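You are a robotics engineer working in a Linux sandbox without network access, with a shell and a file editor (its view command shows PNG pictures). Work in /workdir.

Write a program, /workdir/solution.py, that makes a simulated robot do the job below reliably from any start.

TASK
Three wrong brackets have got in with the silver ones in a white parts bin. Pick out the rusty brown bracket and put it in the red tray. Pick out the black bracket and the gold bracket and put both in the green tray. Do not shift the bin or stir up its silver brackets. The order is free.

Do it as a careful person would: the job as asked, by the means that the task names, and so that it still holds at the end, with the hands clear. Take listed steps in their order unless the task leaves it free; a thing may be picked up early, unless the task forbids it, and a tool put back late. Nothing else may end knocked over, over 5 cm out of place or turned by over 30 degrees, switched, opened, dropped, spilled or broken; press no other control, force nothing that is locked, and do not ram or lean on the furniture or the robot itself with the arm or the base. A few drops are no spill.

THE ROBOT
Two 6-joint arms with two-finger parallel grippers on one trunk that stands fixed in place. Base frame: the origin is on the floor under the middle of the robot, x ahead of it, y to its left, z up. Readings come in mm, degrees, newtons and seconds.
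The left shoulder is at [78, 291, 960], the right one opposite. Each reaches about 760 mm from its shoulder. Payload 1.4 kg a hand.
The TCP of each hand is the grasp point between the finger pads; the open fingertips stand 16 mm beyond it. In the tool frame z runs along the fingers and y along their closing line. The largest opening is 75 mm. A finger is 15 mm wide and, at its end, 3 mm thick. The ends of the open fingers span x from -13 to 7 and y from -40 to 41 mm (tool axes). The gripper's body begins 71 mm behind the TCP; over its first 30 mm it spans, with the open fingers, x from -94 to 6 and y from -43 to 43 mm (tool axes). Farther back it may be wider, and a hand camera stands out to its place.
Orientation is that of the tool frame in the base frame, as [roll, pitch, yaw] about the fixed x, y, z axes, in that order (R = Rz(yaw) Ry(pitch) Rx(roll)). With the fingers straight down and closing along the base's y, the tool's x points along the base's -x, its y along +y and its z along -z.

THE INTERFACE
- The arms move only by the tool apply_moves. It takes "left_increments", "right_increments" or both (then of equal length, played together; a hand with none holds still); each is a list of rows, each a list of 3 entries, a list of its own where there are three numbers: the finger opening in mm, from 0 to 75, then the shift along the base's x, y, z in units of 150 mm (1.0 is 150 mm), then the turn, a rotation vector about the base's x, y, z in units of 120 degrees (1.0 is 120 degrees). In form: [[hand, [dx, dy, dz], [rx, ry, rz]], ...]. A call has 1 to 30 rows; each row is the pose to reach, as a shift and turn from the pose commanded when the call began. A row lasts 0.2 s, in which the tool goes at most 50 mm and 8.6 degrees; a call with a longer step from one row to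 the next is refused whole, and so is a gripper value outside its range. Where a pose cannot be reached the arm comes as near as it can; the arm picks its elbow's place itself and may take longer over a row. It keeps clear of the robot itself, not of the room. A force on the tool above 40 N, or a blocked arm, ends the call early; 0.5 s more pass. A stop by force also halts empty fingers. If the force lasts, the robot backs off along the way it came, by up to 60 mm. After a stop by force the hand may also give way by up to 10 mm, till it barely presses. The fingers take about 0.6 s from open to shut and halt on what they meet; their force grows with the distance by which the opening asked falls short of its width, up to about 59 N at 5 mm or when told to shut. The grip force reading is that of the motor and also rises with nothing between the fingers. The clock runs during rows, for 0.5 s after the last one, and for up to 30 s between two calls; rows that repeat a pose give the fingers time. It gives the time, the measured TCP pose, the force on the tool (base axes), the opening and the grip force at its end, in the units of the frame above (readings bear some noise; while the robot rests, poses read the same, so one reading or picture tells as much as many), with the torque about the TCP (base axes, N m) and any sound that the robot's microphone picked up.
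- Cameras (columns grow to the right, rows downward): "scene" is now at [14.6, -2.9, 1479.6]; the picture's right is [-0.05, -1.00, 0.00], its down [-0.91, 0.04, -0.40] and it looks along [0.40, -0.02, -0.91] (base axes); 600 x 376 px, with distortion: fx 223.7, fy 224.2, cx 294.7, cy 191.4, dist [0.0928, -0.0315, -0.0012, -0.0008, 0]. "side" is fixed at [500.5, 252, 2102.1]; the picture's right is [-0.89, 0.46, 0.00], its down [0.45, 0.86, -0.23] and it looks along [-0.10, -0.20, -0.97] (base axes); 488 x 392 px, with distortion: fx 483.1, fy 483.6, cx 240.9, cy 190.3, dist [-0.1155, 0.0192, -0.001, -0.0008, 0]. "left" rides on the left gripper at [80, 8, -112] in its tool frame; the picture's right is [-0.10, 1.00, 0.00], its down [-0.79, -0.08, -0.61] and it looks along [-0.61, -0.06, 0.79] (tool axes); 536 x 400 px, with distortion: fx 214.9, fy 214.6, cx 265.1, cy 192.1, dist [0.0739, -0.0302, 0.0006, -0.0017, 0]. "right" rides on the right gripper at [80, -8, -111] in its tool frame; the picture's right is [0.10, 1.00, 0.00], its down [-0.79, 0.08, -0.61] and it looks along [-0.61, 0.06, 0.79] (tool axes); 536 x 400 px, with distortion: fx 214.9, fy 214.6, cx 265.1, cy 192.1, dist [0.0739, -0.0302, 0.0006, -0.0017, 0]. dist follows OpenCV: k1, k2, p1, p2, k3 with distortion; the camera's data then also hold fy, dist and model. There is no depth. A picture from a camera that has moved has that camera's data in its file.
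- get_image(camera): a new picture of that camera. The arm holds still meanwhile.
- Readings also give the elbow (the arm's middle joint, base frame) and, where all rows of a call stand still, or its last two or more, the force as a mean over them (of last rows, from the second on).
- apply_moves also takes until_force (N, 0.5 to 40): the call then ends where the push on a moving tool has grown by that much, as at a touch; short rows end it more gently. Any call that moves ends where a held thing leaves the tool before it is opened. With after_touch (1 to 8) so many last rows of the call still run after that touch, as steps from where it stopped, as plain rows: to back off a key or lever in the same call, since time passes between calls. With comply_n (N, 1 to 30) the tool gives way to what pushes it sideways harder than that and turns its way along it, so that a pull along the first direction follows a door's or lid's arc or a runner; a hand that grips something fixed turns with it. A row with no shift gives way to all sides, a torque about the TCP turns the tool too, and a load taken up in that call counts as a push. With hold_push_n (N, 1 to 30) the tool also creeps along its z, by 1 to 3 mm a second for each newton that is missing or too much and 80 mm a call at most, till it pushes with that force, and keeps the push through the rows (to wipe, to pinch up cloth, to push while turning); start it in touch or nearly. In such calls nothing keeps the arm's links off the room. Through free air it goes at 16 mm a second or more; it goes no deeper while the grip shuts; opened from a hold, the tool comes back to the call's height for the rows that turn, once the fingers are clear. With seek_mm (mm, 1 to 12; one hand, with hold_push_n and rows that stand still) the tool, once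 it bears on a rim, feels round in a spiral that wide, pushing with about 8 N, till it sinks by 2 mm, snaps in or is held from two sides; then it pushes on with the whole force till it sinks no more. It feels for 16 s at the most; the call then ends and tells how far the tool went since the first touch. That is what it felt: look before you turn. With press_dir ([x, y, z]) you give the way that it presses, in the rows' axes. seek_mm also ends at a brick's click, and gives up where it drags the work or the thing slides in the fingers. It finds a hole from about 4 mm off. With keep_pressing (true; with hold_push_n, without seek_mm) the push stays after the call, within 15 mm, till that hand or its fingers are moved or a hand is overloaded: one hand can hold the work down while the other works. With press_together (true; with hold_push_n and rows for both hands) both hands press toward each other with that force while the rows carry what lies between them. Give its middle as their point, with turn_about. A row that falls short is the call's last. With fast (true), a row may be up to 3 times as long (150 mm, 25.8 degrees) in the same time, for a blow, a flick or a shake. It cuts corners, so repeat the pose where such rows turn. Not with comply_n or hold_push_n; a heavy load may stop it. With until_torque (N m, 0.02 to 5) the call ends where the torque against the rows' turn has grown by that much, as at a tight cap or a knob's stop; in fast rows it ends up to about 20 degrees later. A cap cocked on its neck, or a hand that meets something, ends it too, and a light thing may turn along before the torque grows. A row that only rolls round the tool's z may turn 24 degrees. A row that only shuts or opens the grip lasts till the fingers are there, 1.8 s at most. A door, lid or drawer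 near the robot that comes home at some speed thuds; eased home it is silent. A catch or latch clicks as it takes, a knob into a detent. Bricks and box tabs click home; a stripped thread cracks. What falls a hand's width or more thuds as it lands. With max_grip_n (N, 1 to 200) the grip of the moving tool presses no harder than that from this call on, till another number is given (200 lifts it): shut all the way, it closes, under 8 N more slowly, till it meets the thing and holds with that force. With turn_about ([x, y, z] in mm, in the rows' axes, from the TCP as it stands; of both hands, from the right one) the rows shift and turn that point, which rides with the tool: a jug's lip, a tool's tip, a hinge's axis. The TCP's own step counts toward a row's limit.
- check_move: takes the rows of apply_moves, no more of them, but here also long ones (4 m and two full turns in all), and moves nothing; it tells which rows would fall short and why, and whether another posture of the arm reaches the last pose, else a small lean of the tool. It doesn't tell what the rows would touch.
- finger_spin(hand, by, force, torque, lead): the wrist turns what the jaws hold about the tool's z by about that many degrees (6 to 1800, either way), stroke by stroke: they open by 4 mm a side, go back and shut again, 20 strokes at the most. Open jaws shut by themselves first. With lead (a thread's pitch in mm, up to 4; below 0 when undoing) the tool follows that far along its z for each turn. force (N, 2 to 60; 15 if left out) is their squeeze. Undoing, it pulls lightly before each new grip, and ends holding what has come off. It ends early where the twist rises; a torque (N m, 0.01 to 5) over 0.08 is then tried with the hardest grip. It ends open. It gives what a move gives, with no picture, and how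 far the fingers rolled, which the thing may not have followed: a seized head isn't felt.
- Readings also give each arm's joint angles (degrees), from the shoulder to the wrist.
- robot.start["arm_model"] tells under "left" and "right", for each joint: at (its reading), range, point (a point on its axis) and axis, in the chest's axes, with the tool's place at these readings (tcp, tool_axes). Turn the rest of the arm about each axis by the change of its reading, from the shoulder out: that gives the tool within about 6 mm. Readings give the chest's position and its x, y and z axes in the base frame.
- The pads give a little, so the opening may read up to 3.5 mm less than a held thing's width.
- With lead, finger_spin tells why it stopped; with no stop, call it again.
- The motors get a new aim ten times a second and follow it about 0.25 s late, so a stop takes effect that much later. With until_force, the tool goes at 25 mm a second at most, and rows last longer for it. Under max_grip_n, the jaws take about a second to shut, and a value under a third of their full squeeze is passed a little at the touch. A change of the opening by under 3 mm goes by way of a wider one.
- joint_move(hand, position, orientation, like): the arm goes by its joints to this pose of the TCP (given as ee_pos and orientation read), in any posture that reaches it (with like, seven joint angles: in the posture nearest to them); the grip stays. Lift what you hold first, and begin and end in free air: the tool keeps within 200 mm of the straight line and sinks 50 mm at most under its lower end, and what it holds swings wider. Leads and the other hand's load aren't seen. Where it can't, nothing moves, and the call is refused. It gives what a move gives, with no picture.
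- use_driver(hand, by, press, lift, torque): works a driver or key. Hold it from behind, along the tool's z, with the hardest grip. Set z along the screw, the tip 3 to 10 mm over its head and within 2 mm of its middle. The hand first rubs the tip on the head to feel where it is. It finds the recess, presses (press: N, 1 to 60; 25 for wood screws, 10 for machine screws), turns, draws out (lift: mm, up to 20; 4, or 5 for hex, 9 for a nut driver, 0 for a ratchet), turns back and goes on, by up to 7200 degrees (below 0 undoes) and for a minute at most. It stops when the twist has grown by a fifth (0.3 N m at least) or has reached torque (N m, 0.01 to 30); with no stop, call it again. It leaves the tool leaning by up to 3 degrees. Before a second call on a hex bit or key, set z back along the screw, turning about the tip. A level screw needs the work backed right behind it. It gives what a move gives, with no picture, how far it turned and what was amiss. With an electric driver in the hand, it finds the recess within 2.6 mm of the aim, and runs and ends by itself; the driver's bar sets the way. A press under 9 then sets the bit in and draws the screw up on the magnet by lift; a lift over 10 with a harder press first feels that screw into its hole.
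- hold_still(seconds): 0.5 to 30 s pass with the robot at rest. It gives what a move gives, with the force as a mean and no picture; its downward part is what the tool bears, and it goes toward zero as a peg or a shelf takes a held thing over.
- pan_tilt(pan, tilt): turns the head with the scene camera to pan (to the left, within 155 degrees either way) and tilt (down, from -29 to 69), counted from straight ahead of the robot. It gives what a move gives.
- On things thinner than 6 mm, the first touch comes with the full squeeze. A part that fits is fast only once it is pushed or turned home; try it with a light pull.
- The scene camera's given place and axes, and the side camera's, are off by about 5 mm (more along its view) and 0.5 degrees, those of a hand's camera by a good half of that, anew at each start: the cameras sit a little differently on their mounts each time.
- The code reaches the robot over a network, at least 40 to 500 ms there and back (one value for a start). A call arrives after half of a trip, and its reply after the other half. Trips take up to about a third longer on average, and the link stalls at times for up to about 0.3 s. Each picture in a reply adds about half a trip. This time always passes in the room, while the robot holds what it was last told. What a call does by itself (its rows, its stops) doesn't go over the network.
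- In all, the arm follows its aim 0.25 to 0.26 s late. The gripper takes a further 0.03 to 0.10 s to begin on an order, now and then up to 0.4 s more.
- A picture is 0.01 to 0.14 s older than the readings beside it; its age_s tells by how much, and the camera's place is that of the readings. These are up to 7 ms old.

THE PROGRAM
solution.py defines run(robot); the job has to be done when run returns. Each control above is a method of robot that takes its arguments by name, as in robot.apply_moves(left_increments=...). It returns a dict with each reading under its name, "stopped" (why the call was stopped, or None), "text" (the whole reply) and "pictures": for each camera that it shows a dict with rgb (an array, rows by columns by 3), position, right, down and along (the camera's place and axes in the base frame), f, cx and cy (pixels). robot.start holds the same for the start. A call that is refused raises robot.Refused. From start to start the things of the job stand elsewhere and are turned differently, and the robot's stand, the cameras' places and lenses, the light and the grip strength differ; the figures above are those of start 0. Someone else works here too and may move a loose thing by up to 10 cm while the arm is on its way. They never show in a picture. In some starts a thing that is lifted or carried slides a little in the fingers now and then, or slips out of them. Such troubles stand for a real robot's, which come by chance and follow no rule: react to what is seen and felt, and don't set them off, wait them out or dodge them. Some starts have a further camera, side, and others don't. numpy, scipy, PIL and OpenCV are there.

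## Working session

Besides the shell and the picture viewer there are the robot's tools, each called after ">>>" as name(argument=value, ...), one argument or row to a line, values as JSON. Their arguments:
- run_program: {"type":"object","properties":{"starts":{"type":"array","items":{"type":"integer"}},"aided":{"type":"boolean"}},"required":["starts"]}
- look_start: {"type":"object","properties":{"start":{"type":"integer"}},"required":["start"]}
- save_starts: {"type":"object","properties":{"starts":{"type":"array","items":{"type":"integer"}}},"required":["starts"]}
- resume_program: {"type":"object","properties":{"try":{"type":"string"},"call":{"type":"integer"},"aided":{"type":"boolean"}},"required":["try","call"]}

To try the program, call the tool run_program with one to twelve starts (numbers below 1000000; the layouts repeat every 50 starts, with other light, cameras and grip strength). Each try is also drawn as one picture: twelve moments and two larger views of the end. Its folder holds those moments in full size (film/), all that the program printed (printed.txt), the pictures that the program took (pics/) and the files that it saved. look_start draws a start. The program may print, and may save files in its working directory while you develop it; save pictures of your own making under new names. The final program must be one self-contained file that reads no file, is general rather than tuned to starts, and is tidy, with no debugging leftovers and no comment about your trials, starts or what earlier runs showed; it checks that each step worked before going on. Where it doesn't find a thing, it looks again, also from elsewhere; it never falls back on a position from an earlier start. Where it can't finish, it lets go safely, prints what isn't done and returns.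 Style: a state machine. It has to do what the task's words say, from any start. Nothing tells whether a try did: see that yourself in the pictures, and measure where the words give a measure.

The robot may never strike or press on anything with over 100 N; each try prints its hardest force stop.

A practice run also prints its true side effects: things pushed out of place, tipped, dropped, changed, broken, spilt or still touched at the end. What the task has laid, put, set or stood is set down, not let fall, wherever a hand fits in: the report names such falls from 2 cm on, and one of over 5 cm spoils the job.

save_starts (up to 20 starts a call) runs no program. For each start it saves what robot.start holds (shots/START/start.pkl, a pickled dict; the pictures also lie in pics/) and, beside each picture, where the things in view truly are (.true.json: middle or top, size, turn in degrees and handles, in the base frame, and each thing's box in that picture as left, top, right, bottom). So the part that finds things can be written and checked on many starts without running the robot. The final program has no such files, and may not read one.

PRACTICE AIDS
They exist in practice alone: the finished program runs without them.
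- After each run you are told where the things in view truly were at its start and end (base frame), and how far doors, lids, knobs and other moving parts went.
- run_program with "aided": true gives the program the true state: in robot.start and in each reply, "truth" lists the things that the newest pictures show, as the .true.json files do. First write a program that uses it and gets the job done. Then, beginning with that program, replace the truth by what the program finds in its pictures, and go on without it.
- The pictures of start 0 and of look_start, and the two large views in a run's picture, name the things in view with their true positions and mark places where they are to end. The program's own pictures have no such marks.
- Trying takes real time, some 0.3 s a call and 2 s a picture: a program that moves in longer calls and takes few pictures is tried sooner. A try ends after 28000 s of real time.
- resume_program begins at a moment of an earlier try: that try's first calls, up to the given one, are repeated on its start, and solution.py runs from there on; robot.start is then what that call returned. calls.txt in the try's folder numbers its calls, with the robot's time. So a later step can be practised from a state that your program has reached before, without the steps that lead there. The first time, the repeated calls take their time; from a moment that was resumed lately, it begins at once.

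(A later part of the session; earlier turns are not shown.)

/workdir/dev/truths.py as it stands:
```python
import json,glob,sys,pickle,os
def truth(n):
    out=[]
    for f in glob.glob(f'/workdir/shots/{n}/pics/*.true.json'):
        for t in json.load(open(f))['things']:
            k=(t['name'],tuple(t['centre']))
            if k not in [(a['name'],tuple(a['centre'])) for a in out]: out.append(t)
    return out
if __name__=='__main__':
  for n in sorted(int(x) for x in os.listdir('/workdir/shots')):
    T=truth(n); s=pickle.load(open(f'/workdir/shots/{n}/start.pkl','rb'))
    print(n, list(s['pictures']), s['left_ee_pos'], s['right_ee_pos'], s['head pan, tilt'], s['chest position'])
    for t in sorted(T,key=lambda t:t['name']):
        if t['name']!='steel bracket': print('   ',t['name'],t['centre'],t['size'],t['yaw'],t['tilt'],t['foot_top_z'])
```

```bash
cd /workdir; cat > dev/t2.py <<'E'
import sys; sys.path.insert(0,'/workdir/dev')
from truths import *
for n in sorted(int(x) for x in os.listdir('/workdir/shots')):
    T=truth(n); s=pickle.load(open(f'/workdir/shots/{n}/start.pkl','rb'))
    D={t['name']:t for t in T}
    f=lambda k: (D[k]['centre'],D[k]['yaw']) if k in D else None
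    b=D['white parts bin']['centre']
    rel=lambda k: ([D[k]['centre'][i]-b[i] for i in range(3)],D[k]['yaw']) if k in D else None
    print(n,'side' in s['pictures'],'bin',f('white parts bin'),'G',f('pass tray'),'R',f('reject tray'),rel('rusty bracket'),rel('black bracket'),rel('yellow zinc bracket'), set(D)-{'white parts bin','pass tray','reject tray','rusty bracket','black bracket','yellow zinc bracket','steel bracket'})
E
python3 dev/t2.py
```

```text
0 True bin ([450.0, 20.0, 813.0], -90.0) G ([391.0, 257.0, 794.0], 125.0) R ([428.0, -223.0, 794.0], 8.0) ([-24.0, 27.0, 11.0], 0.0) ([-24.0, 0.0, 11.0], 0.0) ([-24.0, -27.0, 11.0], 0.0) set()
1 True bin ([450.0, 70.0, 813.0], -90.0) G ([466.0, 313.0, 794.0], -46.0) R ([511.0, -165.0, 794.0], 83.0) ([-24.0, 27.0, 11.0], 0.0) ([-24.0, 0.0, 11.0], 0.0) ([-24.0, -27.0, 11.0], 0.0) set()
2 True bin ([500.0, -30.0, 813.0], -90.0) G ([529.0, 153.0, 794.0], 12.0) R ([491.0, -188.0, 794.0], 51.0) ([-24.0, 27.0, 11.0], 0.0) ([-24.0, 0.0, 11.0], 0.0) ([-24.0, -27.0, 11.0], 0.0) set()
3 True bin ([450.0, 70.0, 813.0], -90.0) G ([439.0, 355.0, 794.0], 162.0) R ([390.0, -174.0, 794.0], 156.0) ([-24.0, 27.0, 11.0], 0.0) ([-24.0, 0.0, 11.0], 0.0) ([-24.0, -27.0, 11.0], 0.0) set()
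4 True bin ([450.0, 20.0, 813.0], -90.0) G ([379.0, 201.0, 794.0], -144.0) R ([479.0, -135.0, 794.0], -130.0) ([-24.0, 27.0, 11.0], 0.0) ([-24.0, 0.0, 11.0], 0.0) ([-24.0, -27.0, 11.0], 0.0) set()
5 True bin ([550.0, 20.0, 813.0], -90.0) G ([642.0, 174.0, 794.0], -35.0) R ([448.0, -213.0, 794.0], -150.0) ([-24.0, 27.0, 11.0], 0.0) ([-24.0, 0.0, 11.0], 0.0) ([-24.0, -27.0, 11.0], 0.0) set()
6 True bin ([450.0, 20.0, 813.0], -90.0) G ([470.0, 308.0, 794.0], 102.0) R ([437.0, -139.0, 794.0], -73.0) ([-24.0, 27.0, 11.0], 0.0) ([-24.0, 0.0, 11.0], 0.0) ([-24.0, -27.0, 11.0], 0.0) set()
7 True bin ([500.0, 20.0, 813.0], -90.0) G ([494.0, 182.0, 794.0], -174.0) R ([461.0, -119.0, 794.0], -101.0) ([-24.0, 27.0, 11.0], 0.0) ([-24.0, 0.0, 11.0], 0.0) ([-24.0, -27.0, 11.0], 0.0) set()
8 True bin ([550.0, 20.0, 813.0], -90.0) G ([471.0, 257.0, 794.0], 136.0) R ([474.0, -217.0, 794.0], -113.0) ([-24.0, 27.0, 11.0], 0.0) ([-24.0, 0.0, 11.0], 0.0) ([-24.0, -27.0, 11.0], 0.0) set()
9 True bin ([450.0, 70.0, 813.0], -90.0) G ([474.0, 277.0, 794.0], -167.0) R ([517.0, -186.0, 794.0], 112.0) ([-24.0, 27.0, 11.0], 0.0) ([-24.0, 0.0, 11.0], 0.0) ([-24.0, -27.0, 11.0], 0.0) set()
10 True bin ([550.0, 20.0, 813.0], -90.0) G ([536.0, 272.0, 794.0], 178.0) R ([466.0, -232.0, 794.0], 113.0) ([-24.0, 27.0, 11.0], 0.0) ([-24.0, 0.0, 11.0], 0.0) ([-24.0, -27.0, 11.0], 0.0) set()
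11 True bin ([450.0, 20.0, 813.0], -90.0) G ([473.0, 290.0, 794.0], 110.0) R ([495.0, -135.0, 794.0], -76.0) ([-24.0, 27.0, 11.0], 0.0) ([-24.0, 0.0, 11.0], 0.0) ([-24.0, -27.0, 11.0], 0.0) set()
12 True bin ([450.0, 70.0, 813.0], -90.0) G ([423.0, 289.0, 794.0], 112.0) R ([493.0, -125.0, 794.0], 21.0) ([-24.0, 27.0, 11.0], 0.0) ([-24.0, 0.0, 11.0], 0.0) ([-24.0, -27.0, 11.0], 0.0) set()
13 True bin ([500.0, 20.0, 813.0], -90.0) G ([552.0, 163.0, 794.0], -86.0) R ([460.0, -170.0, 794.0], 40.0) ([-24.0, 27.0, 11.0], 0.0) ([-24.0, 0.0, 11.0], 0.0) ([-24.0, -27.0, 11.0], 0.0) set()
14 True bin ([450.0, -30.0, 813.0], -90.0) G ([563.0, 113.0, 794.0], -43.0) R ([458.0, -242.0, 794.0], 90.0) ([-24.0, 27.0, 11.0], 0.0) ([-24.0, 0.0, 11.0], 0.0) ([-24.0, -27.0, 11.0], 0.0) set()
15 True bin ([500.0, 70.0, 813.0], -90.0) G ([563.0, 270.0, 794.0], 68.0) R ([453.0, -74.0, 794.0], -115.0) ([-24.0, 27.0, 11.0], 0.0) ([-24.0, 0.0, 11.0], 0.0) ([-24.0, -27.0, 11.0], 0.0) set()
16 True bin ([450.0, 70.0, 813.0], -90.0) G ([401.0, 321.0, 794.0], 2.0) R ([537.0, -88.0, 794.0], 127.0) ([-24.0, 27.0, 11.0], 0.0) ([-24.0, 0.0, 11.0], 0.0) ([-24.0, -27.0, 11.0], 0.0) set()
17 True bin ([500.0, -30.0, 813.0], -90.0) G ([517.0, 120.0, 794.0], -47.0) R ([434.0, -252.0, 794.0], 48.0) ([-24.0, 27.0, 11.0], 0.0) ([-24.0, 0.0, 11.0], 0.0) ([-24.0, -27.0, 11.0], 0.0) set()
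18 True bin ([500.0, -30.0, 813.0], -90.0) G ([434.0, 174.0, 794.0], -1.0) R ([446.0, -211.0, 794.0], 124.0) ([-24.0, 27.0, 11.0], 0.0) ([-24.0, 0.0, 11.0], 0.0) ([-24.0, -27.0, 11.0], 0.0) set()
19 True bin ([450.0, 20.0, 813.0], -90.0) G ([481.0, 247.0, 794.0], 6.0) R ([498.0, -259.0, 794.0], 173.0) ([-24.0, 27.0, 11.0], 0.0) ([-24.0, 0.0, 11.0], 0.0) ([-24.0, -27.0, 11.0], 0.0) set()
20 True bin ([450.0, 20.0, 813.0], -90.0) G ([501.0, 253.0, 794.0], 32.0) R ([362.0, -201.0, 794.0], 145.0) ([-24.0, 27.0, 11.0], 0.0) ([-24.0, 0.0, 11.0], 0.0) ([-24.0, -27.0, 11.0], 0.0) set()
21 True bin ([450.0, 20.0, 813.0], -90.0) G ([359.0, 172.0, 794.0], -30.0) R ([432.0, -196.0, 794.0], -37.0) ([-24.0, 27.0, 11.0], 0.0) ([-24.0, 0.0, 11.0], 0.0) ([-24.0, -27.0, 11.0], 0.0) set()
22 True bin ([400.0, 20.0, 813.0], -90.0) G ([411.0, 211.0, 794.0], 41.0) R ([473.0, -183.0, 794.0], -26.0) ([-24.0, 27.0, 11.0], 0.0) ([-24.0, 0.0, 11.0], 0.0) ([-24.0, -27.0, 11.0], 0.0) set()
23 True bin ([450.0, 20.0, 813.0], -90.0) G ([397.0, 228.0, 794.0], -6.0) R ([434.0, -147.0, 794.0], -172.0) ([-24.0, 27.0, 11.0], 0.0) ([-24.0, 0.0, 11.0], 0.0) ([-24.0, -27.0, 11.0], 0.0) set()
24 True bin ([450.0, 20.0, 813.0], -90.0) G ([342.0, 258.0, 794.0], -173.0) R ([566.0, -203.0, 794.0], -7.0) ([-24.0, 27.0, 11.0], 0.0) ([-24.0, 0.0, 11.0], 0.0) ([-24.0, -27.0, 11.0], 0.0) set()
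25 True bin ([450.0, 20.0, 813.0], -90.0) G ([355.0, 175.0, 794.0], 18.0) R ([504.0, -188.0, 794.0], -56.0) ([-24.0, 27.0, 11.0], 0.0) ([-24.0, 0.0, 11.0], 0.0) ([-24.0, -27.0, 11.0], 0.0) set()
26 True bin ([450.0, 70.0, 813.0], -90.0) G ([406.0, 311.0, 794.0], 53.0) R ([360.0, -89.0, 794.0], -164.0) ([-24.0, 27.0, 11.0], 0.0) ([-24.0, 0.0, 11.0], 0.0) ([-24.0, -27.0, 11.0], 0.0) set()
27 True bin ([500.0, 70.0, 813.0], -90.0) G ([413.0, 273.0, 794.0], -130.0) R ([459.0, -188.0, 794.0], -166.0) ([-24.0, 27.0, 11.0], 0.0) ([-24.0, 0.0, 11.0], 0.0) ([-24.0, -27.0, 11.0], 0.0) set()
28 True bin ([304.0, 332.0, 813.0], -45.0) G ([136.0, 537.0, 794.0], -118.0) R ([409.0, 93.0, 794.0], 132.0) ([-36.0, 2.0, 11.0], 45.0) ([-17.0, -17.0, 11.0], 45.0) ([2.0, -36.0, 11.0], 45.0) set()
29 True bin ([450.0, 20.0, 813.0], -90.0) G ([478.0, 270.0, 794.0], 98.0) R ([392.0, -160.0, 794.0], 70.0) ([-24.0, 27.0, 11.0], 0.0) ([-24.0, 0.0, 11.0], 0.0) ([-24.0, -27.0, 11.0], 0.0) set()
30 True bin ([450.0, 20.0, 813.0], -90.0) G ([386.0, 165.0, 794.0], -67.0) R ([393.0, -242.0, 794.0], 100.0) ([-24.0, 27.0, 11.0], 0.0) ([-24.0, 0.0, 11.0], 0.0) ([-24.0, -27.0, 11.0], 0.0) set()
31 True bin ([450.0, 20.0, 813.0], -90.0) G ([512.0, 217.0, 794.0], -52.0) R ([380.0, -209.0, 794.0], -64.0) ([-24.0, 27.0, 11.0], 0.0) ([-24.0, 0.0, 11.0], 0.0) ([-24.0, -27.0, 11.0], 0.0) set()
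32 True bin ([450.0, -30.0, 813.0], -90.0) G ([507.0, 190.0, 794.0], 115.0) R ([370.0, -204.0, 794.0], 108.0) ([-24.0, 27.0, 11.0], 0.0) ([-24.0, 0.0, 11.0], 0.0) ([-24.0, -27.0, 11.0], 0.0) set()
33 True bin ([400.0, 20.0, 813.0], -90.0) G ([431.0, 298.0, 794.0], 38.0) R ([489.0, -203.0, 794.0], 1.0) ([-24.0, 27.0, 11.0], 0.0) ([-24.0, 0.0, 11.0], 0.0) ([-24.0, -27.0, 11.0], 0.0) set()
34 True bin ([500.0, -30.0, 813.0], -90.0) G ([522.0, 152.0, 794.0], -146.0) R ([496.0, -262.0, 794.0], -62.0) ([-24.0, 27.0, 11.0], 0.0) ([-24.0, 0.0, 11.0], 0.0) ([-24.0, -27.0, 11.0], 0.0) set()
35 True bin ([450.0, 70.0, 813.0], -90.0) G ([384.0, 214.0, 794.0], -107.0) R ([428.0, -143.0, 794.0], 91.0) ([-24.0, 27.0, 11.0], 0.0) ([-24.0, 0.0, 11.0], 0.0) ([-24.0, -27.0, 11.0], 0.0) set()
36 True bin ([450.0, 20.0, 813.0], -90.0) G ([507.0, 235.0, 794.0], 94.0) R ([392.0, -241.0, 794.0], -171.0) ([-24.0, 27.0, 11.0], 0.0) ([-24.0, 0.0, 11.0], 0.0) ([-24.0, -27.0, 11.0], 0.0) set()
37 True bin ([400.0, 20.0, 813.0], -90.0) G ([385.0, 279.0, 794.0], 30.0) R ([305.0, -116.0, 794.0], 155.0) ([-24.0, 27.0, 11.0], 0.0) ([-24.0, 0.0, 11.0], 0.0) ([-24.0, -27.0, 11.0], 0.0) set()
38 True bin ([400.0, -30.0, 813.0], -90.0) G ([453.0, 127.0, 794.0], 52.0) R ([495.0, -192.0, 794.0], -105.0) ([-24.0, 27.0, 11.0], 0.0) ([-24.0, 0.0, 11.0], 0.0) ([-24.0, -27.0, 11.0], 0.0) set()
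39 True bin ([332.0, -304.0, 813.0], -135.0) G ([429.0, -90.0, 794.0], 68.0) R ([209.0, -499.0, 794.0], -16.0) ([3.0, 36.0, 11.0], -45.0) ([-17.0, 17.0, 11.0], -45.0) ([-36.0, -2.0, 11.0], -45.0) set()
40 True bin ([450.0, 20.0, 813.0], -90.0) G ([486.0, 214.0, 794.0], -38.0) R ([350.0, -147.0, 794.0], -143.0) ([-24.0, 27.0, 11.0], 0.0) ([-24.0, 0.0, 11.0], 0.0) ([-24.0, -27.0, 11.0], 0.0) set()
41 True bin ([500.0, 20.0, 813.0], -90.0) G ([449.0, 249.0, 794.0], 91.0) R ([398.0, -206.0, 794.0], 132.0) ([-24.0, 27.0, 11.0], 0.0) ([-24.0, 0.0, 11.0], 0.0) ([-24.0, -27.0, 11.0], 0.0) set()
42 True bin ([450.0, 20.0, 813.0], -90.0) G ([390.0, 226.0, 794.0], -100.0) R ([555.0, -195.0, 794.0], -66.0) ([-24.0, 27.0, 11.0], 0.0) ([-24.0, 0.0, 11.0], 0.0) ([-24.0, -27.0, 11.0], 0.0) set()
43 True bin ([500.0, 70.0, 813.0], -90.0) G ([524.0, 304.0, 794.0], 5.0) R ([488.0, -122.0, 794.0], 118.0) ([-24.0, 27.0, 11.0], 0.0) ([-24.0, 0.0, 11.0], 0.0) ([-24.0, -27.0, 11.0], 0.0) set()
44 True bin ([400.0, 70.0, 813.0], -90.0) G ([459.0, 212.0, 794.0], 67.0) R ([312.0, -167.0, 794.0], -113.0) ([-24.0, 27.0, 11.0], 0.0) ([-24.0, 0.0, 11.0], 0.0) ([-24.0, -27.0, 11.0], 0.0) set()
45 True bin ([500.0, 20.0, 813.0], -90.0) G ([549.0, 215.0, 794.0], 148.0) R ([423.0, -138.0, 794.0], -75.0) ([-24.0, 27.0, 11.0], 0.0) ([-24.0, 0.0, 11.0], 0.0) ([-24.0, -27.0, 11.0], 0.0) set()
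46 True bin ([500.0, 20.0, 813.0], -90.0) G ([429.0, 175.0, 794.0], 75.0) R ([458.0, -153.0, 794.0], 56.0) ([-24.0, 27.0, 11.0], 0.0) ([-24.0, 0.0, 11.0], 0.0) ([-24.0, -27.0, 11.0], 0.0) set()
47 True bin ([450.0, 20.0, 813.0], -90.0) G ([401.0, 228.0, 794.0], -28.0) R ([392.0, -120.0, 794.0], 149.0) ([-24.0, 27.0, 11.0], 0.0) ([-24.0, 0.0, 11.0], 0.0) ([-24.0, -27.0, 11.0], 0.0) set()
48 True bin ([450.0, 20.0, 813.0], -90.0) G ([500.0, 247.0, 794.0], -140.0) R ([451.0, -205.0, 794.0], -151.0) ([-24.0, 27.0, 11.0], 0.0) ([-24.0, 0.0, 11.0], 0.0) ([-24.0, -27.0, 11.0], 0.0) set()
49 True bin ([450.0, -30.0, 813.0], -90.0) G ([357.0, 168.0, 794.0], -133.0) R ([469.0, -257.0, 794.0], 0.0) ([-24.0, 27.0, 11.0], 0.0) ([-24.0, 0.0, 11.0], 0.0) ([-24.0, -27.0, 11.0], 0.0) set()
50 True bin ([450.0, 20.0, 813.0], -90.0) G ([391.0, 257.0, 794.0], 125.0) R ([428.0, -223.0, 794.0], 9.0) ([-24.0, 27.0, 11.0], 0.0) ([-24.0, 0.0, 11.0], 0.0) ([-24.0, -27.0, 11.0], 0.0) set()
51 True bin ([450.0, 70.0, 813.0], -90.0) G ([466.0, 313.0, 794.0], -46.0) R ([511.0, -165.0, 794.0], 83.0) ([-24.0, 27.0, 11.0], 0.0) ([-24.0, 0.0, 11.0], 0.0) ([-24.0, -27.0, 11.0], 0.0) set()
52 True bin ([500.0, -30.0, 813.0], -90.0) G ([529.0, 153.0, 794.0], 12.0) R ([491.0, -188.0, 794.0], 51.0) ([-24.0, 27.0, 11.0], 0.0) ([-24.0, 0.0, 11.0], 0.0) ([-24.0, -27.0, 11.0], 0.0) set()
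53 True bin ([450.0, 70.0, 813.0], -90.0) G ([439.0, 355.0, 794.0], 162.0) R ([390.0, -174.0, 794.0], 156.0) ([-24.0, 27.0, 11.0], 0.0) ([-24.0, 0.0, 11.0], 0.0) ([-24.0, -27.0, 11.0], 0.0) set()
54 True bin ([450.0, 20.0, 813.0], -90.0) G ([379.0, 201.0, 794.0], -144.0) R ([479.0, -135.0, 794.0], -129.0) ([-24.0, 27.0, 11.0], 0.0) ([-24.0, 0.0, 11.0], 0.0) ([-24.0, -27.0, 11.0], 0.0) set()
55 True bin ([550.0, 20.0, 813.0], -90.0) G ([642.0, 174.0, 794.0], -35.0) R ([448.0, -213.0, 794.0], -150.0) ([-24.0, 27.0, 11.0], 0.0) ([-24.0, 0.0, 11.0], 0.0) ([-24.0, -27.0, 11.0], 0.0) set()
56 True bin ([450.0, 20.0, 813.0], -90.0) G ([470.0, 308.0, 794.0], 102.0) R ([437.0, -139.0, 794.0], -73.0) ([-24.0, 27.0, 11.0], 0.0) ([-24.0, 0.0, 11.0], 0.0) ([-24.0, -27.0, 11.0], 0.0) set()
57 True bin ([500.0, 20.0, 813.0], -90.0) G ([494.0, 182.0, 794.0], -174.0) R ([461.0, -119.0, 794.0], -101.0) ([-24.0, 27.0, 11.0], 0.0) ([-24.0, 0.0, 11.0], 0.0) ([-24.0, -27.0, 11.0], 0.0) set()
58 True bin ([550.0, 20.0, 813.0], -90.0) G ([471.0, 257.0, 794.0], 136.0) R ([474.0, -217.0, 794.0], -113.0) ([-24.0, 27.0, 11.0], 0.0) ([-24.0, 0.0, 11.0], 0.0) ([-24.0, -27.0, 11.0], 0.0) set()
59 True bin ([450.0, 70.0, 813.0], -90.0) G ([474.0, 277.0, 794.0], -167.0) R ([517.0, -186.0, 794.0], 112.0) ([-24.0, 27.0, 11.0], 0.0) ([-24.0, 0.0, 11.0], 0.0) ([-24.0, -27.0, 11.0], 0.0) set()
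```

```bash
cd /workdir; cat > dev/mont.py <<'E'
import sys,cv2,numpy as np
def mont(files,cols,out,scale=1.0,crop=None):
    ims=[]
    for f in files:
        im=cv2.imread(f) if isinstance(f,str) else f
        if crop: im=im[crop[1]:crop[3],crop[0]:crop[2]]
        im=cv2.resize(im,None,fx=scale,fy=scale,interpolation=cv2.INTER_CUBIC)
        if isinstance(f,str): cv2.putText(im,f[-32:],(3,12),0,0.4,(0,255,255),1)
        ims.append(im)
    h=max(i.shape[0] for i in ims); w=max(i.shape[1] for i in ims)
    rows=(len(ims)+cols-1)//cols
    M=np.zeros((rows*h,cols*w,3),np.uint8)
    for k,i in enumerate(ims):
        r,c=divmod(k,cols); M[r*h:r*h+i.shape[0],c*w:c*w+i.shape[1]]=i
    cv2.imwrite(out,M)
if __name__=='__main__':
    mont(sys.argv[4:],int(sys.argv[2]),sys.argv[1],float(sys.argv[3]))
E
mkdir -p view; python3 dev/mont.py view/a.png 2 1.6 shots/0/pics/000_{scene,side,left,right}.png; python3 dev/mont.py view/b.png 3 1 shots/{1,2,5,8,14,28,39,37,44}/pics/000_scene.png
```

```text
(no output)
```

View /workdir/view/a.png

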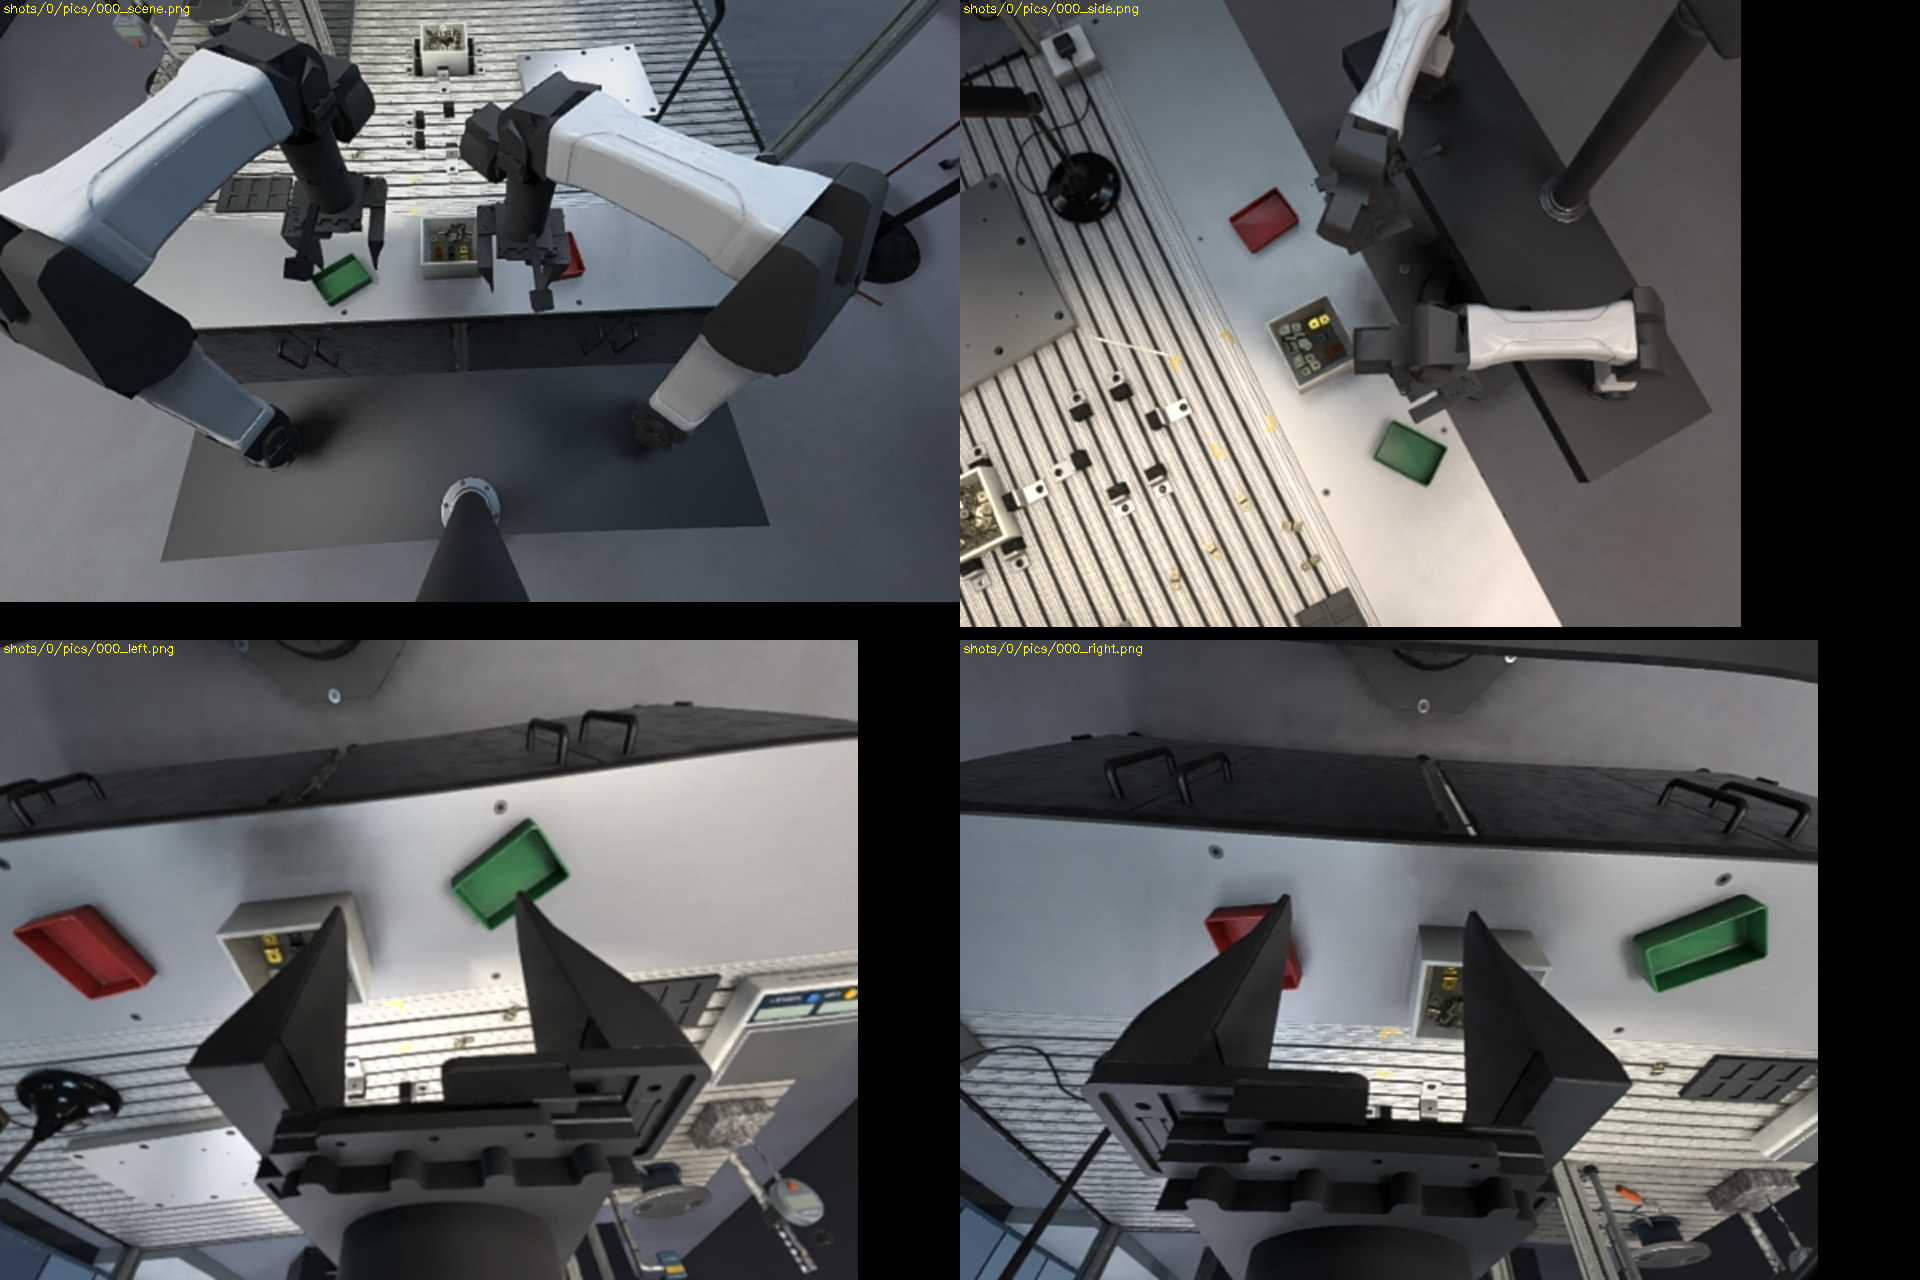

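View /workdir/view/b.png

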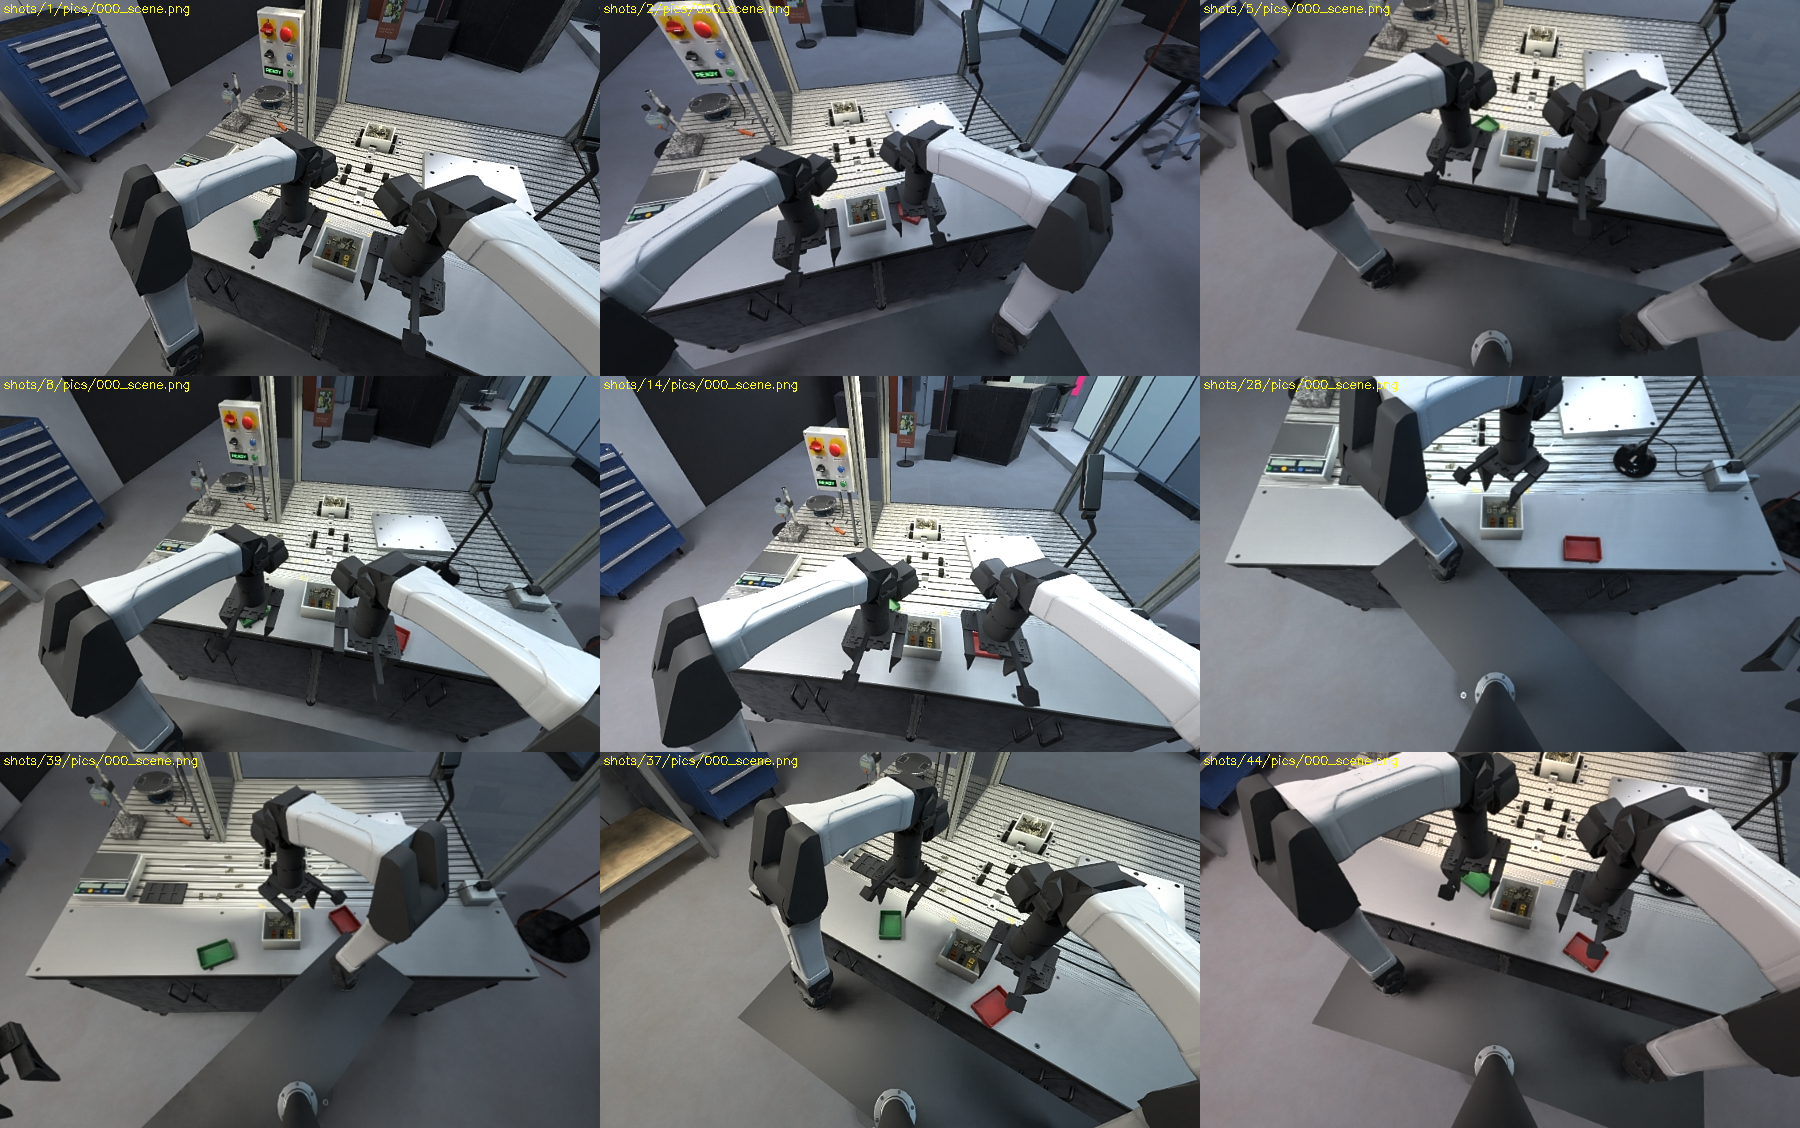

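```bash
cd /workdir; cat > solution.py <<'E'
import numpy as np, pickle, time
from scipy.spatial.transform import Rotation as Rot
LOG=[]
def rot(r,h): return Rot.from_euler('xyz',r[h+'_orientation'],degrees=True)
DOWN=Rot.from_matrix(np.diag([-1.,1,-1]))
def run(robot):
    st={'r':robot.start}
    def log(tag,r):
        LOG.append((tag,r)); st['r']=r
        print(tag, r['clock'], r['stopped'], list(r.get('pictures',{})), r['left_ee_pos'], r['left_orientation'], r['left_contact_force'], r['left_grip_width'], r['left_grip_force'])
    def go(h,p,R,g,step=30,**kw):
        r=st['r']; d=np.array(p)-r[h+'_ee_pos']; w=(R*rot(r,h).inv()).as_rotvec(degrees=True)
        n=int(max(1,np.ceil(np.linalg.norm(d)/step),np.ceil(np.linalg.norm(w)/7)))
        rows=[[g,(d*k/n/150).tolist(),(w*k/n/120).tolist()] for k in range(1,n+1)]
        rows.append(rows[-1])
        t=time.time()
        r=robot.apply_moves(**{h+'_increments':rows},**kw)
        print('real',time.time()-t)
        log('go %s'%(p,),r); return r
    def pic(c):
        r=robot.get_image(camera=c); LOG.append(('pic '+c,r)); print('pic',list(r)); return r
    print(robot.start['truth'] if 'truth' in robot.start else None)
    r=go('right',[280,-330,1020],DOWN,75)
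    print(r['text'])
    r=go('left',[280,330,1020],DOWN,75)
    r=robot.pan_tilt(pan=0,tilt=58); log('pt',r)
    r=pic('scene'); print(r['text'])
    for z,g in ((980,75),(930,75),(890,75),(890,40),(890,24),(890,0),(870,24)):
        go('left',[426,20,z],DOWN,g)
        go('left',[426,20,z],DOWN,g)
        pic('left')
    pic('scene'); pic('side')
    go('left',[426,20,930],DOWN,75)
    for pitch in (20,37):
        R=Rot.from_euler('y',pitch,degrees=True)*DOWN
        go('left',[426,20,900],R,75); pic('left')
    pickle.dump(LOG,open('log.pkl','wb'))
E
```

```text
(no output)
```

>>> run_program(
  starts=[0],
  aided=true,
)

```text
start 0: the program ran to its end; ended at 26 s after 32 calls; force stops 0; side effects: none; picture: runs/004_start0/film.png
truly, at the start (base frame, mm): black bracket middle [426.0, 20.0, 824.0], turned 0.0 degrees; pass tray middle [391.0, 257.0, 794.0], turned 125.0 degrees; yellow zinc bracket middle [426.0, -7.0, 824.0], turned 0.0 degrees; rusty bracket middle [426.0, 47.0, 824.0], turned 0.0 degrees; reject tray middle [428.0, -223.0, 794.0], turned 8.0 degrees; steel bracket middle [474.0, -19.0, 826.0], turned -13.0 degrees; steel bracket middle [473.0, -2.0, 829.0], turned 153.0 degrees; steel bracket middle [472.0, 1.0, 829.0], turned 153.0 degrees; steel bracket middle [474.0, 57.0, 824.0], turned -179.0 degrees; white parts bin middle [450.0, 20.0, 813.0], turned -90.0 degrees; steel bracket middle [475.0, 12.0, 827.0], turned 165.0 degrees; steel bracket middle [478.0, 41.0, 824.0], turned 177.0 degrees; steel bracket middle [492.0, 3.0, 831.0], turned 85.0 degrees; steel bracket middle [485.0, 26.0, 826.0], turned -93.0 degrees; steel bracket middle [621.0, 274.0, 784.0], turned -26.0 degrees; steel bracket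 middle [621.0, 340.0, 783.0], turned 8.0 degrees
truly, at the end (base frame, mm): black bracket middle [426.0, 20.0, 824.0], turned 0.0 degrees; pass tray middle [391.0, 257.0, 794.0], turned 125.0 degrees; yellow zinc bracket middle [426.0, -7.0, 824.0], turned 0.0 degrees; rusty bracket middle [426.0, 47.0, 824.0], turned 0.0 degrees; reject tray middle [428.0, -223.0, 794.0], turned 8.0 degrees; steel bracket middle [472.0, 1.0, 829.0], turned 153.0 degrees; steel bracket middle [467.0, 12.0, 824.0], turned 117.0 degrees; steel bracket middle [475.0, 12.0, 827.0], turned 165.0 degrees; steel bracket middle [473.0, -2.0, 829.0], turned 153.0 degrees; steel bracket middle [478.0, 41.0, 824.0], turned 177.0 degrees; steel bracket middle [485.0, 26.0, 826.0], turned -93.0 degrees; steel bracket middle [492.0, 3.0, 831.0], turned 85.0 degrees; steel bracket middle [474.0, -19.0, 826.0], turned -13.0 degrees; steel bracket middle [474.0, 57.0, 824.0], turned -179.0 degrees; steel bracket middle [477.0, -18.0, 824.0], turned -11.0 degrees; white parts bin middle [450.0, 20.0, 813.0], turned -90.0 degrees
8.3, 2.4, 179.9] [-6.6, 2.4, -3.0] 74.7 0.0
pic ['stopped', 'text', 'taken', 'truth', 'pictures']
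real 1.5853352546691895
go [426, 20, 930] 10.3 None [] [406.2, 65.1, 964.1] [-178.2, 2.2, 179.8] [-6.5, 3.6, -4.1] 74.7 0.1
real 1.3488168716430664
go [426, 20, 930] 11.1 None [] [410.9, 56.5, 955.8] [-178.3, 2.3, -179.9] [-6.8, 4.3, -4.2] 74.7 0.0
pic ['stopped', 'text', 'taken', 'truth', 'pictures']
real 1.491922378540039
go [426, 20, 890] 12.7 None [] [432.2, 14.5, 889.0] [-178.8, 1.8, 179.8] [-9.0, 6.4, -4.0] 74.7 0.2
real 1.1964576244354248
go [426, 20, 890] 13.7 None [] [424.7, 20.0, 878.7] [179.7, -0.7, -180.0] [5.0, -3.8, -1.2] 74.7 0.0
pic ['stopped', 'text', 'taken', 'truth', 'pictures']
real 1.3851139545440674
go [426, 20, 890] 14.6 None [] [424.5, 20.0, 878.6] [179.7, -0.7, -180.0] [1.1, -1.3, -2.7] 39.7 0.0
real 1.506925106048584
go [426, 20, 890] 15.6 None [] [423.3, 21.4, 888.5] [180.0, -0.1, -179.7] [0.9, 0.0, -3.2] 39.7 0.1
pic ['stopped', 'text', 'taken', 'truth', 'pictures']
real 2.3700225353240967
go [426, 20, 890] 17.1 None [] [423.5, 21.5, 888.6] [179.9, 0.0, -179.8] [-1.6, 2.0, -3.4] 24.0 0.1
real 3.365772247314453
go [426, 20, 890] 18.1 None [] [425.2, 20.9, 890.3] [-179.8, 0.3, -179.7] [-2.8, 2.1, -3.6] 24.0 0.0
pic ['stopped', 'text', 'taken', 'truth', 'pictures']
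real 2.2502927780151367
go [426, 20, 890] 19.2 None [] [426.2, 20.2, 892.3] [-179.6, 0.7, -179.8] [3.3, -3.2, -2.0] 0.1 45.0
real 2.131756067276001
go [426, 20, 890] 20.2 None [] [426.4, 19.2, 893.3] [-179.4, 0.9, 179.9] [-10.0, 7.4, -4.6] 0.1 44.9
pic ['stopped', 'text', 'taken', 'truth', 'pictures']
real 2.107466459274292
go [426, 20, 870] 21.4 None [] [417.0, 26.1, 875.6] [178.5, -2.3, 180.0] [2.5, -2.2, 1.2] 24.0 0.0
real 1.9805560111999512
go [426, 20, 870] 22.4 None [] [418.8, 25.3, 869.7] [178.7, -2.0, -180.0] [-2.2, 0.0, 0.6] 24.0 0.0
pic ['stopped', 'text', 'taken', 'truth', 'pictures']
pic ['stopped', 'text', 'taken', 'truth', 'pictures']
pic ['stopped', 'text', 'taken', 'truth', 'pictures']
real 1.7161870002746582
go [426, 20, 930] 23.8 None [] [442.3, 9.0, 900.4] [-177.0, 4.4, -180.0] [-11.3, 8.0, -4.7] 75.1 0.1
real 1.5139575004577637
go [426, 20, 900] 24.6 None [] [443.0, 9.2, 901.0] [-177.0, 4.5, -179.9] [-2.1, 1.5, -1.3] 75.1 0.0
pic ['stopped', 'text', 'taken', 'truth', 'pictures']
real 1.2831778526306152
go [426, 20, 900] 25.5 None [] [439.5, 11.3, 896.1] [-177.2, 3.2, -179.9] [-1.3, 0.3, -1.1] 75.1 0.0
pic ['stopped', 'text', 'taken', 'truth', 'pictures']
```

```bash
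cd /workdir; ls runs runs/004_start0 runs/004_start0/pics; cut -c1-300 runs/004_start0/printed.txt | head -70; cat runs/004_start0/calls.txt | cut -c1-200
```

```text
runs:
004_start0

runs/004_start0:
calls.txt
film
film.png
log.pkl
pics
printed.txt
solution.py

runs/004_start0/pics:
000_left.json
000_left.png
000_right.json
000_right.png
000_scene.json
000_scene.png
000_side.json
000_side.png
005_scene.json
005_scene.png
008_left.json
008_left.png
012_left.json
012_left.png
015_left.json
015_left.png
018_left.json
018_left.png
022_left.json
022_left.png
025_left.json
025_left.png
029_left.json
029_left.png
030_scene.json
030_scene.png
031_side.json
031_side.png
034_left.json
034_left.png
036_left.json
036_left.png
[{'name': 'black bracket', 'centre': [426.0, 20.0, 824.0], 'size': [34.0, 14.0, 9.0], 'yaw': 0.0, 'tilt': 0, 'foot_top_z': [820.0, 829.0]}, {'name': 'pass tray', 'centre': [391.0, 257.0, 794.0], 'size': [105.0, 75.0, 28.0], 'yaw': 125.0, 'tilt': 0, 'foot_top_z': [780.0, 808.0]}, {'name': 'yellow zin
real 3.107905864715576
go [280, -330, 1020] 2.6 None [] [293.7, 161.0, 1023.9] [180.0, 0.5, 179.9] [0.1, -0.2, 0.3] 74.7 0.1
clock: 2.6
left_ee_pos: [293.7, 161.0, 1023.9]
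left_orientation: [180.0, 0.5, 179.9]
left_contact_force: [0.1, -0.2, 0.3]
left_torque: [-0.04, -0.02, 0.03]
left_grip_width: 74.7
left_grip_force: 0.1
left_joint angles: [26.8, 8.7, 0.0, 85.1, 85.7, 90.3, 26.6]
left_elbow: [112.2, 272.9, 1222.1]
right_ee_pos: [279.5, -331.0, 1019.6]
right_orientation: [-179.6, 0.3, 179.8]
right_contact_force: [-3.7, 0.9, -2.7]
right_torque: [-0.02, -0.05, -0.05]
right_grip_width: 75.1
right_grip_force: 0.0
right_joint angles: [-6.5, -1.3, 0.0, 96.7, 84.2, 90.4, -6.3]
right_elbow: [75.0, -302.3, 1224.0]
right joints allow a turn about the tool's z of: [130.0, -120.0]
chest position: [0.2, 0.1, 960.2]
chest axes: [[1.0, 0.0, 0.0], [0.0, 1.0, 0.0], [0.0, 0.0, 1.0]]
head pan, tilt: [-2.8, 66.1]
real 2.5659878253936768
go [280, 330, 1020] 4.6 None [] [279.9, 332.0, 1019.5] [179.6, -0.2, -179.9] [2.9, -0.4, 0.8] 74.7 0.2
pt 5.8 None [] [279.8, 331.9, 1019.5] [179.6, -0.2, -179.9] [2.4, -0.1, 1.0] 74.7 0.0
pic ['stopped', 'text', 'taken', 'truth', 'pictures']
taken
real 2.4883100986480713
go [426, 20, 980] 8.3 None [] [393.0, 101.1, 991.6] [-178.2, 2.5, 179.9] [5.6, -2.7, 3.1] 74.7 0.0
real 1.3589365482330322
go [426, 20, 980] 9.2 None [] [392.7, 98.9, 990.0] [-178.3, 2.4, 179.9] [-6.6, 2.4, -3.0] 74.7 0.0
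pic ['stopped', 'text', 'taken', 'truth', 'pictures']
real 1.5853352546691895
go [426, 20, 930] 10.3 None [] [406.2, 65.1, 964.1] [-178.2, 2.2, 179.8] [-6.5, 3.6, -4.1] 74.7 0.1
real 1.3488168716430664
go [426, 20, 930] 11.1 None [] [410.9, 56.5, 955.8] [-178.3, 2.3, -179.9] [-6.8, 4.3, -4.2] 74.7 0.0
pic ['stopped', 'text', 'taken', 'truth', 'pictures']
real 1.491922378540039
go [426, 20, 890] 12.7 None [] [432.2, 14.5, 889.0] [-178.8, 1.8, 179.8] [-9.0, 6.4, -4.0] 74.7 0.2
real 1.1964576244354248
go [426, 20, 890] 13.7 None [] [424.7, 20.0, 878.7] [179.7, -0.7, -180.0] [5.0, -3.8, -1.2] 74.7 0.0
pic ['stopped', 'text', 'taken', 'truth', 'pictures']
real 1.3851139545440674
go [426, 20, 890] 14.6 None [] [424.5, 20.0, 878.6] [179.7, -0.7, -180.0] [1.1, -1.3, -2.7] 39.7 0.0
real 1.506925106048584
go [426, 20, 890] 15.6 None [] [423.3, 21.4, 888.5] [180.0, -0.1, -179.7] [0.9, 0.0, -3.2] 39.7 0.1
pic ['stopped', 'text', 'taken', 'truth', 'pictures']
real 2.3700225353240967
go [426, 20, 890] 17.1 None [] [423.5, 21.5, 888.6] [179.9, 0.0, -179.8] [-1.6, 2.0, -3.4] 24.0 0.1
real 3.365772247314453
go [426, 20, 890] 18.1 None [] [425.2, 20.9, 890.3] [-179.8, 0.3, -179.7] [-2.8, 2.1, -3.6] 24.0 0.0
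pic ['stopped', 'text', 'taken', 'truth', 'pictures']
real 2.2502927780151367
go [426, 20, 890] 19.2 None [] [426.2, 20.2, 892.3] [-179.6, 0.7, -179.8] [3.3, -3.2, -2.0] 0.1 45.0
real 2.131756067276001
go [426, 20, 890] 20.2 None [] [426.4, 19.2, 893.3] [-179.4, 0.9, 179.9] [-10.0, 7.4, -4.6] 0.1 44.9
pic ['stopped', 'text', 'taken', 'truth', 'pictures']
real 2.107466459274292
go [426, 20, 870] 21.4 None [] [417.0, 26.1, 875.6] [178.5, -2.3, 180.0] [2.5, -2.2, 1.2] 24.0 0.0
real 1.9805560111999512
go [426, 20, 870] 22.4 None [] [418.8, 25.3, 869.7] [178.7, -2.0, -180.0] [-2.2, 0.0, 0.6] 24.0 0.0
pic ['stopped', 'text', 'taken', 'truth', 'pictures']
pic ['stopped', 'text', 'taken', 'truth', 'pictures']
pic ['stopped', 'text', 'taken', 'truth', 'pictures']
real 1.7161870002746582
go [426, 20, 930] 23.8 None [] [442.3, 9.0, 900.4] [-177.0, 4.4, -180.0] [-11.3, 8.0, -4.7] 75.1 0.1
real 1.5139575004577637
go [426, 20, 900] 24.6 None [] [443.0, 9.2, 901.0] [-177.0, 4.5, -179.9] [-2.1, 1.5, -1.3] 75.1 0.0
1 2.6 s apply_moves
2 4.6 s apply_moves
3 5.8 s pan_tilt
4 5.9 s get_image
5 8.3 s apply_moves
6 9.2 s apply_moves
7 9.2 s get_image
8 10.3 s apply_moves
9 11.1 s apply_moves
10 11.2 s get_image
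11 12.7 s apply_moves
12 13.7 s apply_moves
13 13.7 s get_image
14 14.6 s apply_moves
15 15.6 s apply_moves
16 15.7 s get_image
17 17.1 s apply_moves
18 18.1 s apply_moves
19 18.1 s get_image
20 19.2 s apply_moves
21 20.2 s apply_moves
22 20.3 s get_image
23 21.4 s apply_moves
24 22.4 s apply_moves
25 22.4 s get_image
26 22.6 s get_image
27 22.7 s get_image
28 23.8 s apply_moves
29 24.6 s apply_moves
30 24.7 s get_image
31 25.5 s apply_moves
32 25.6 s get_image
```

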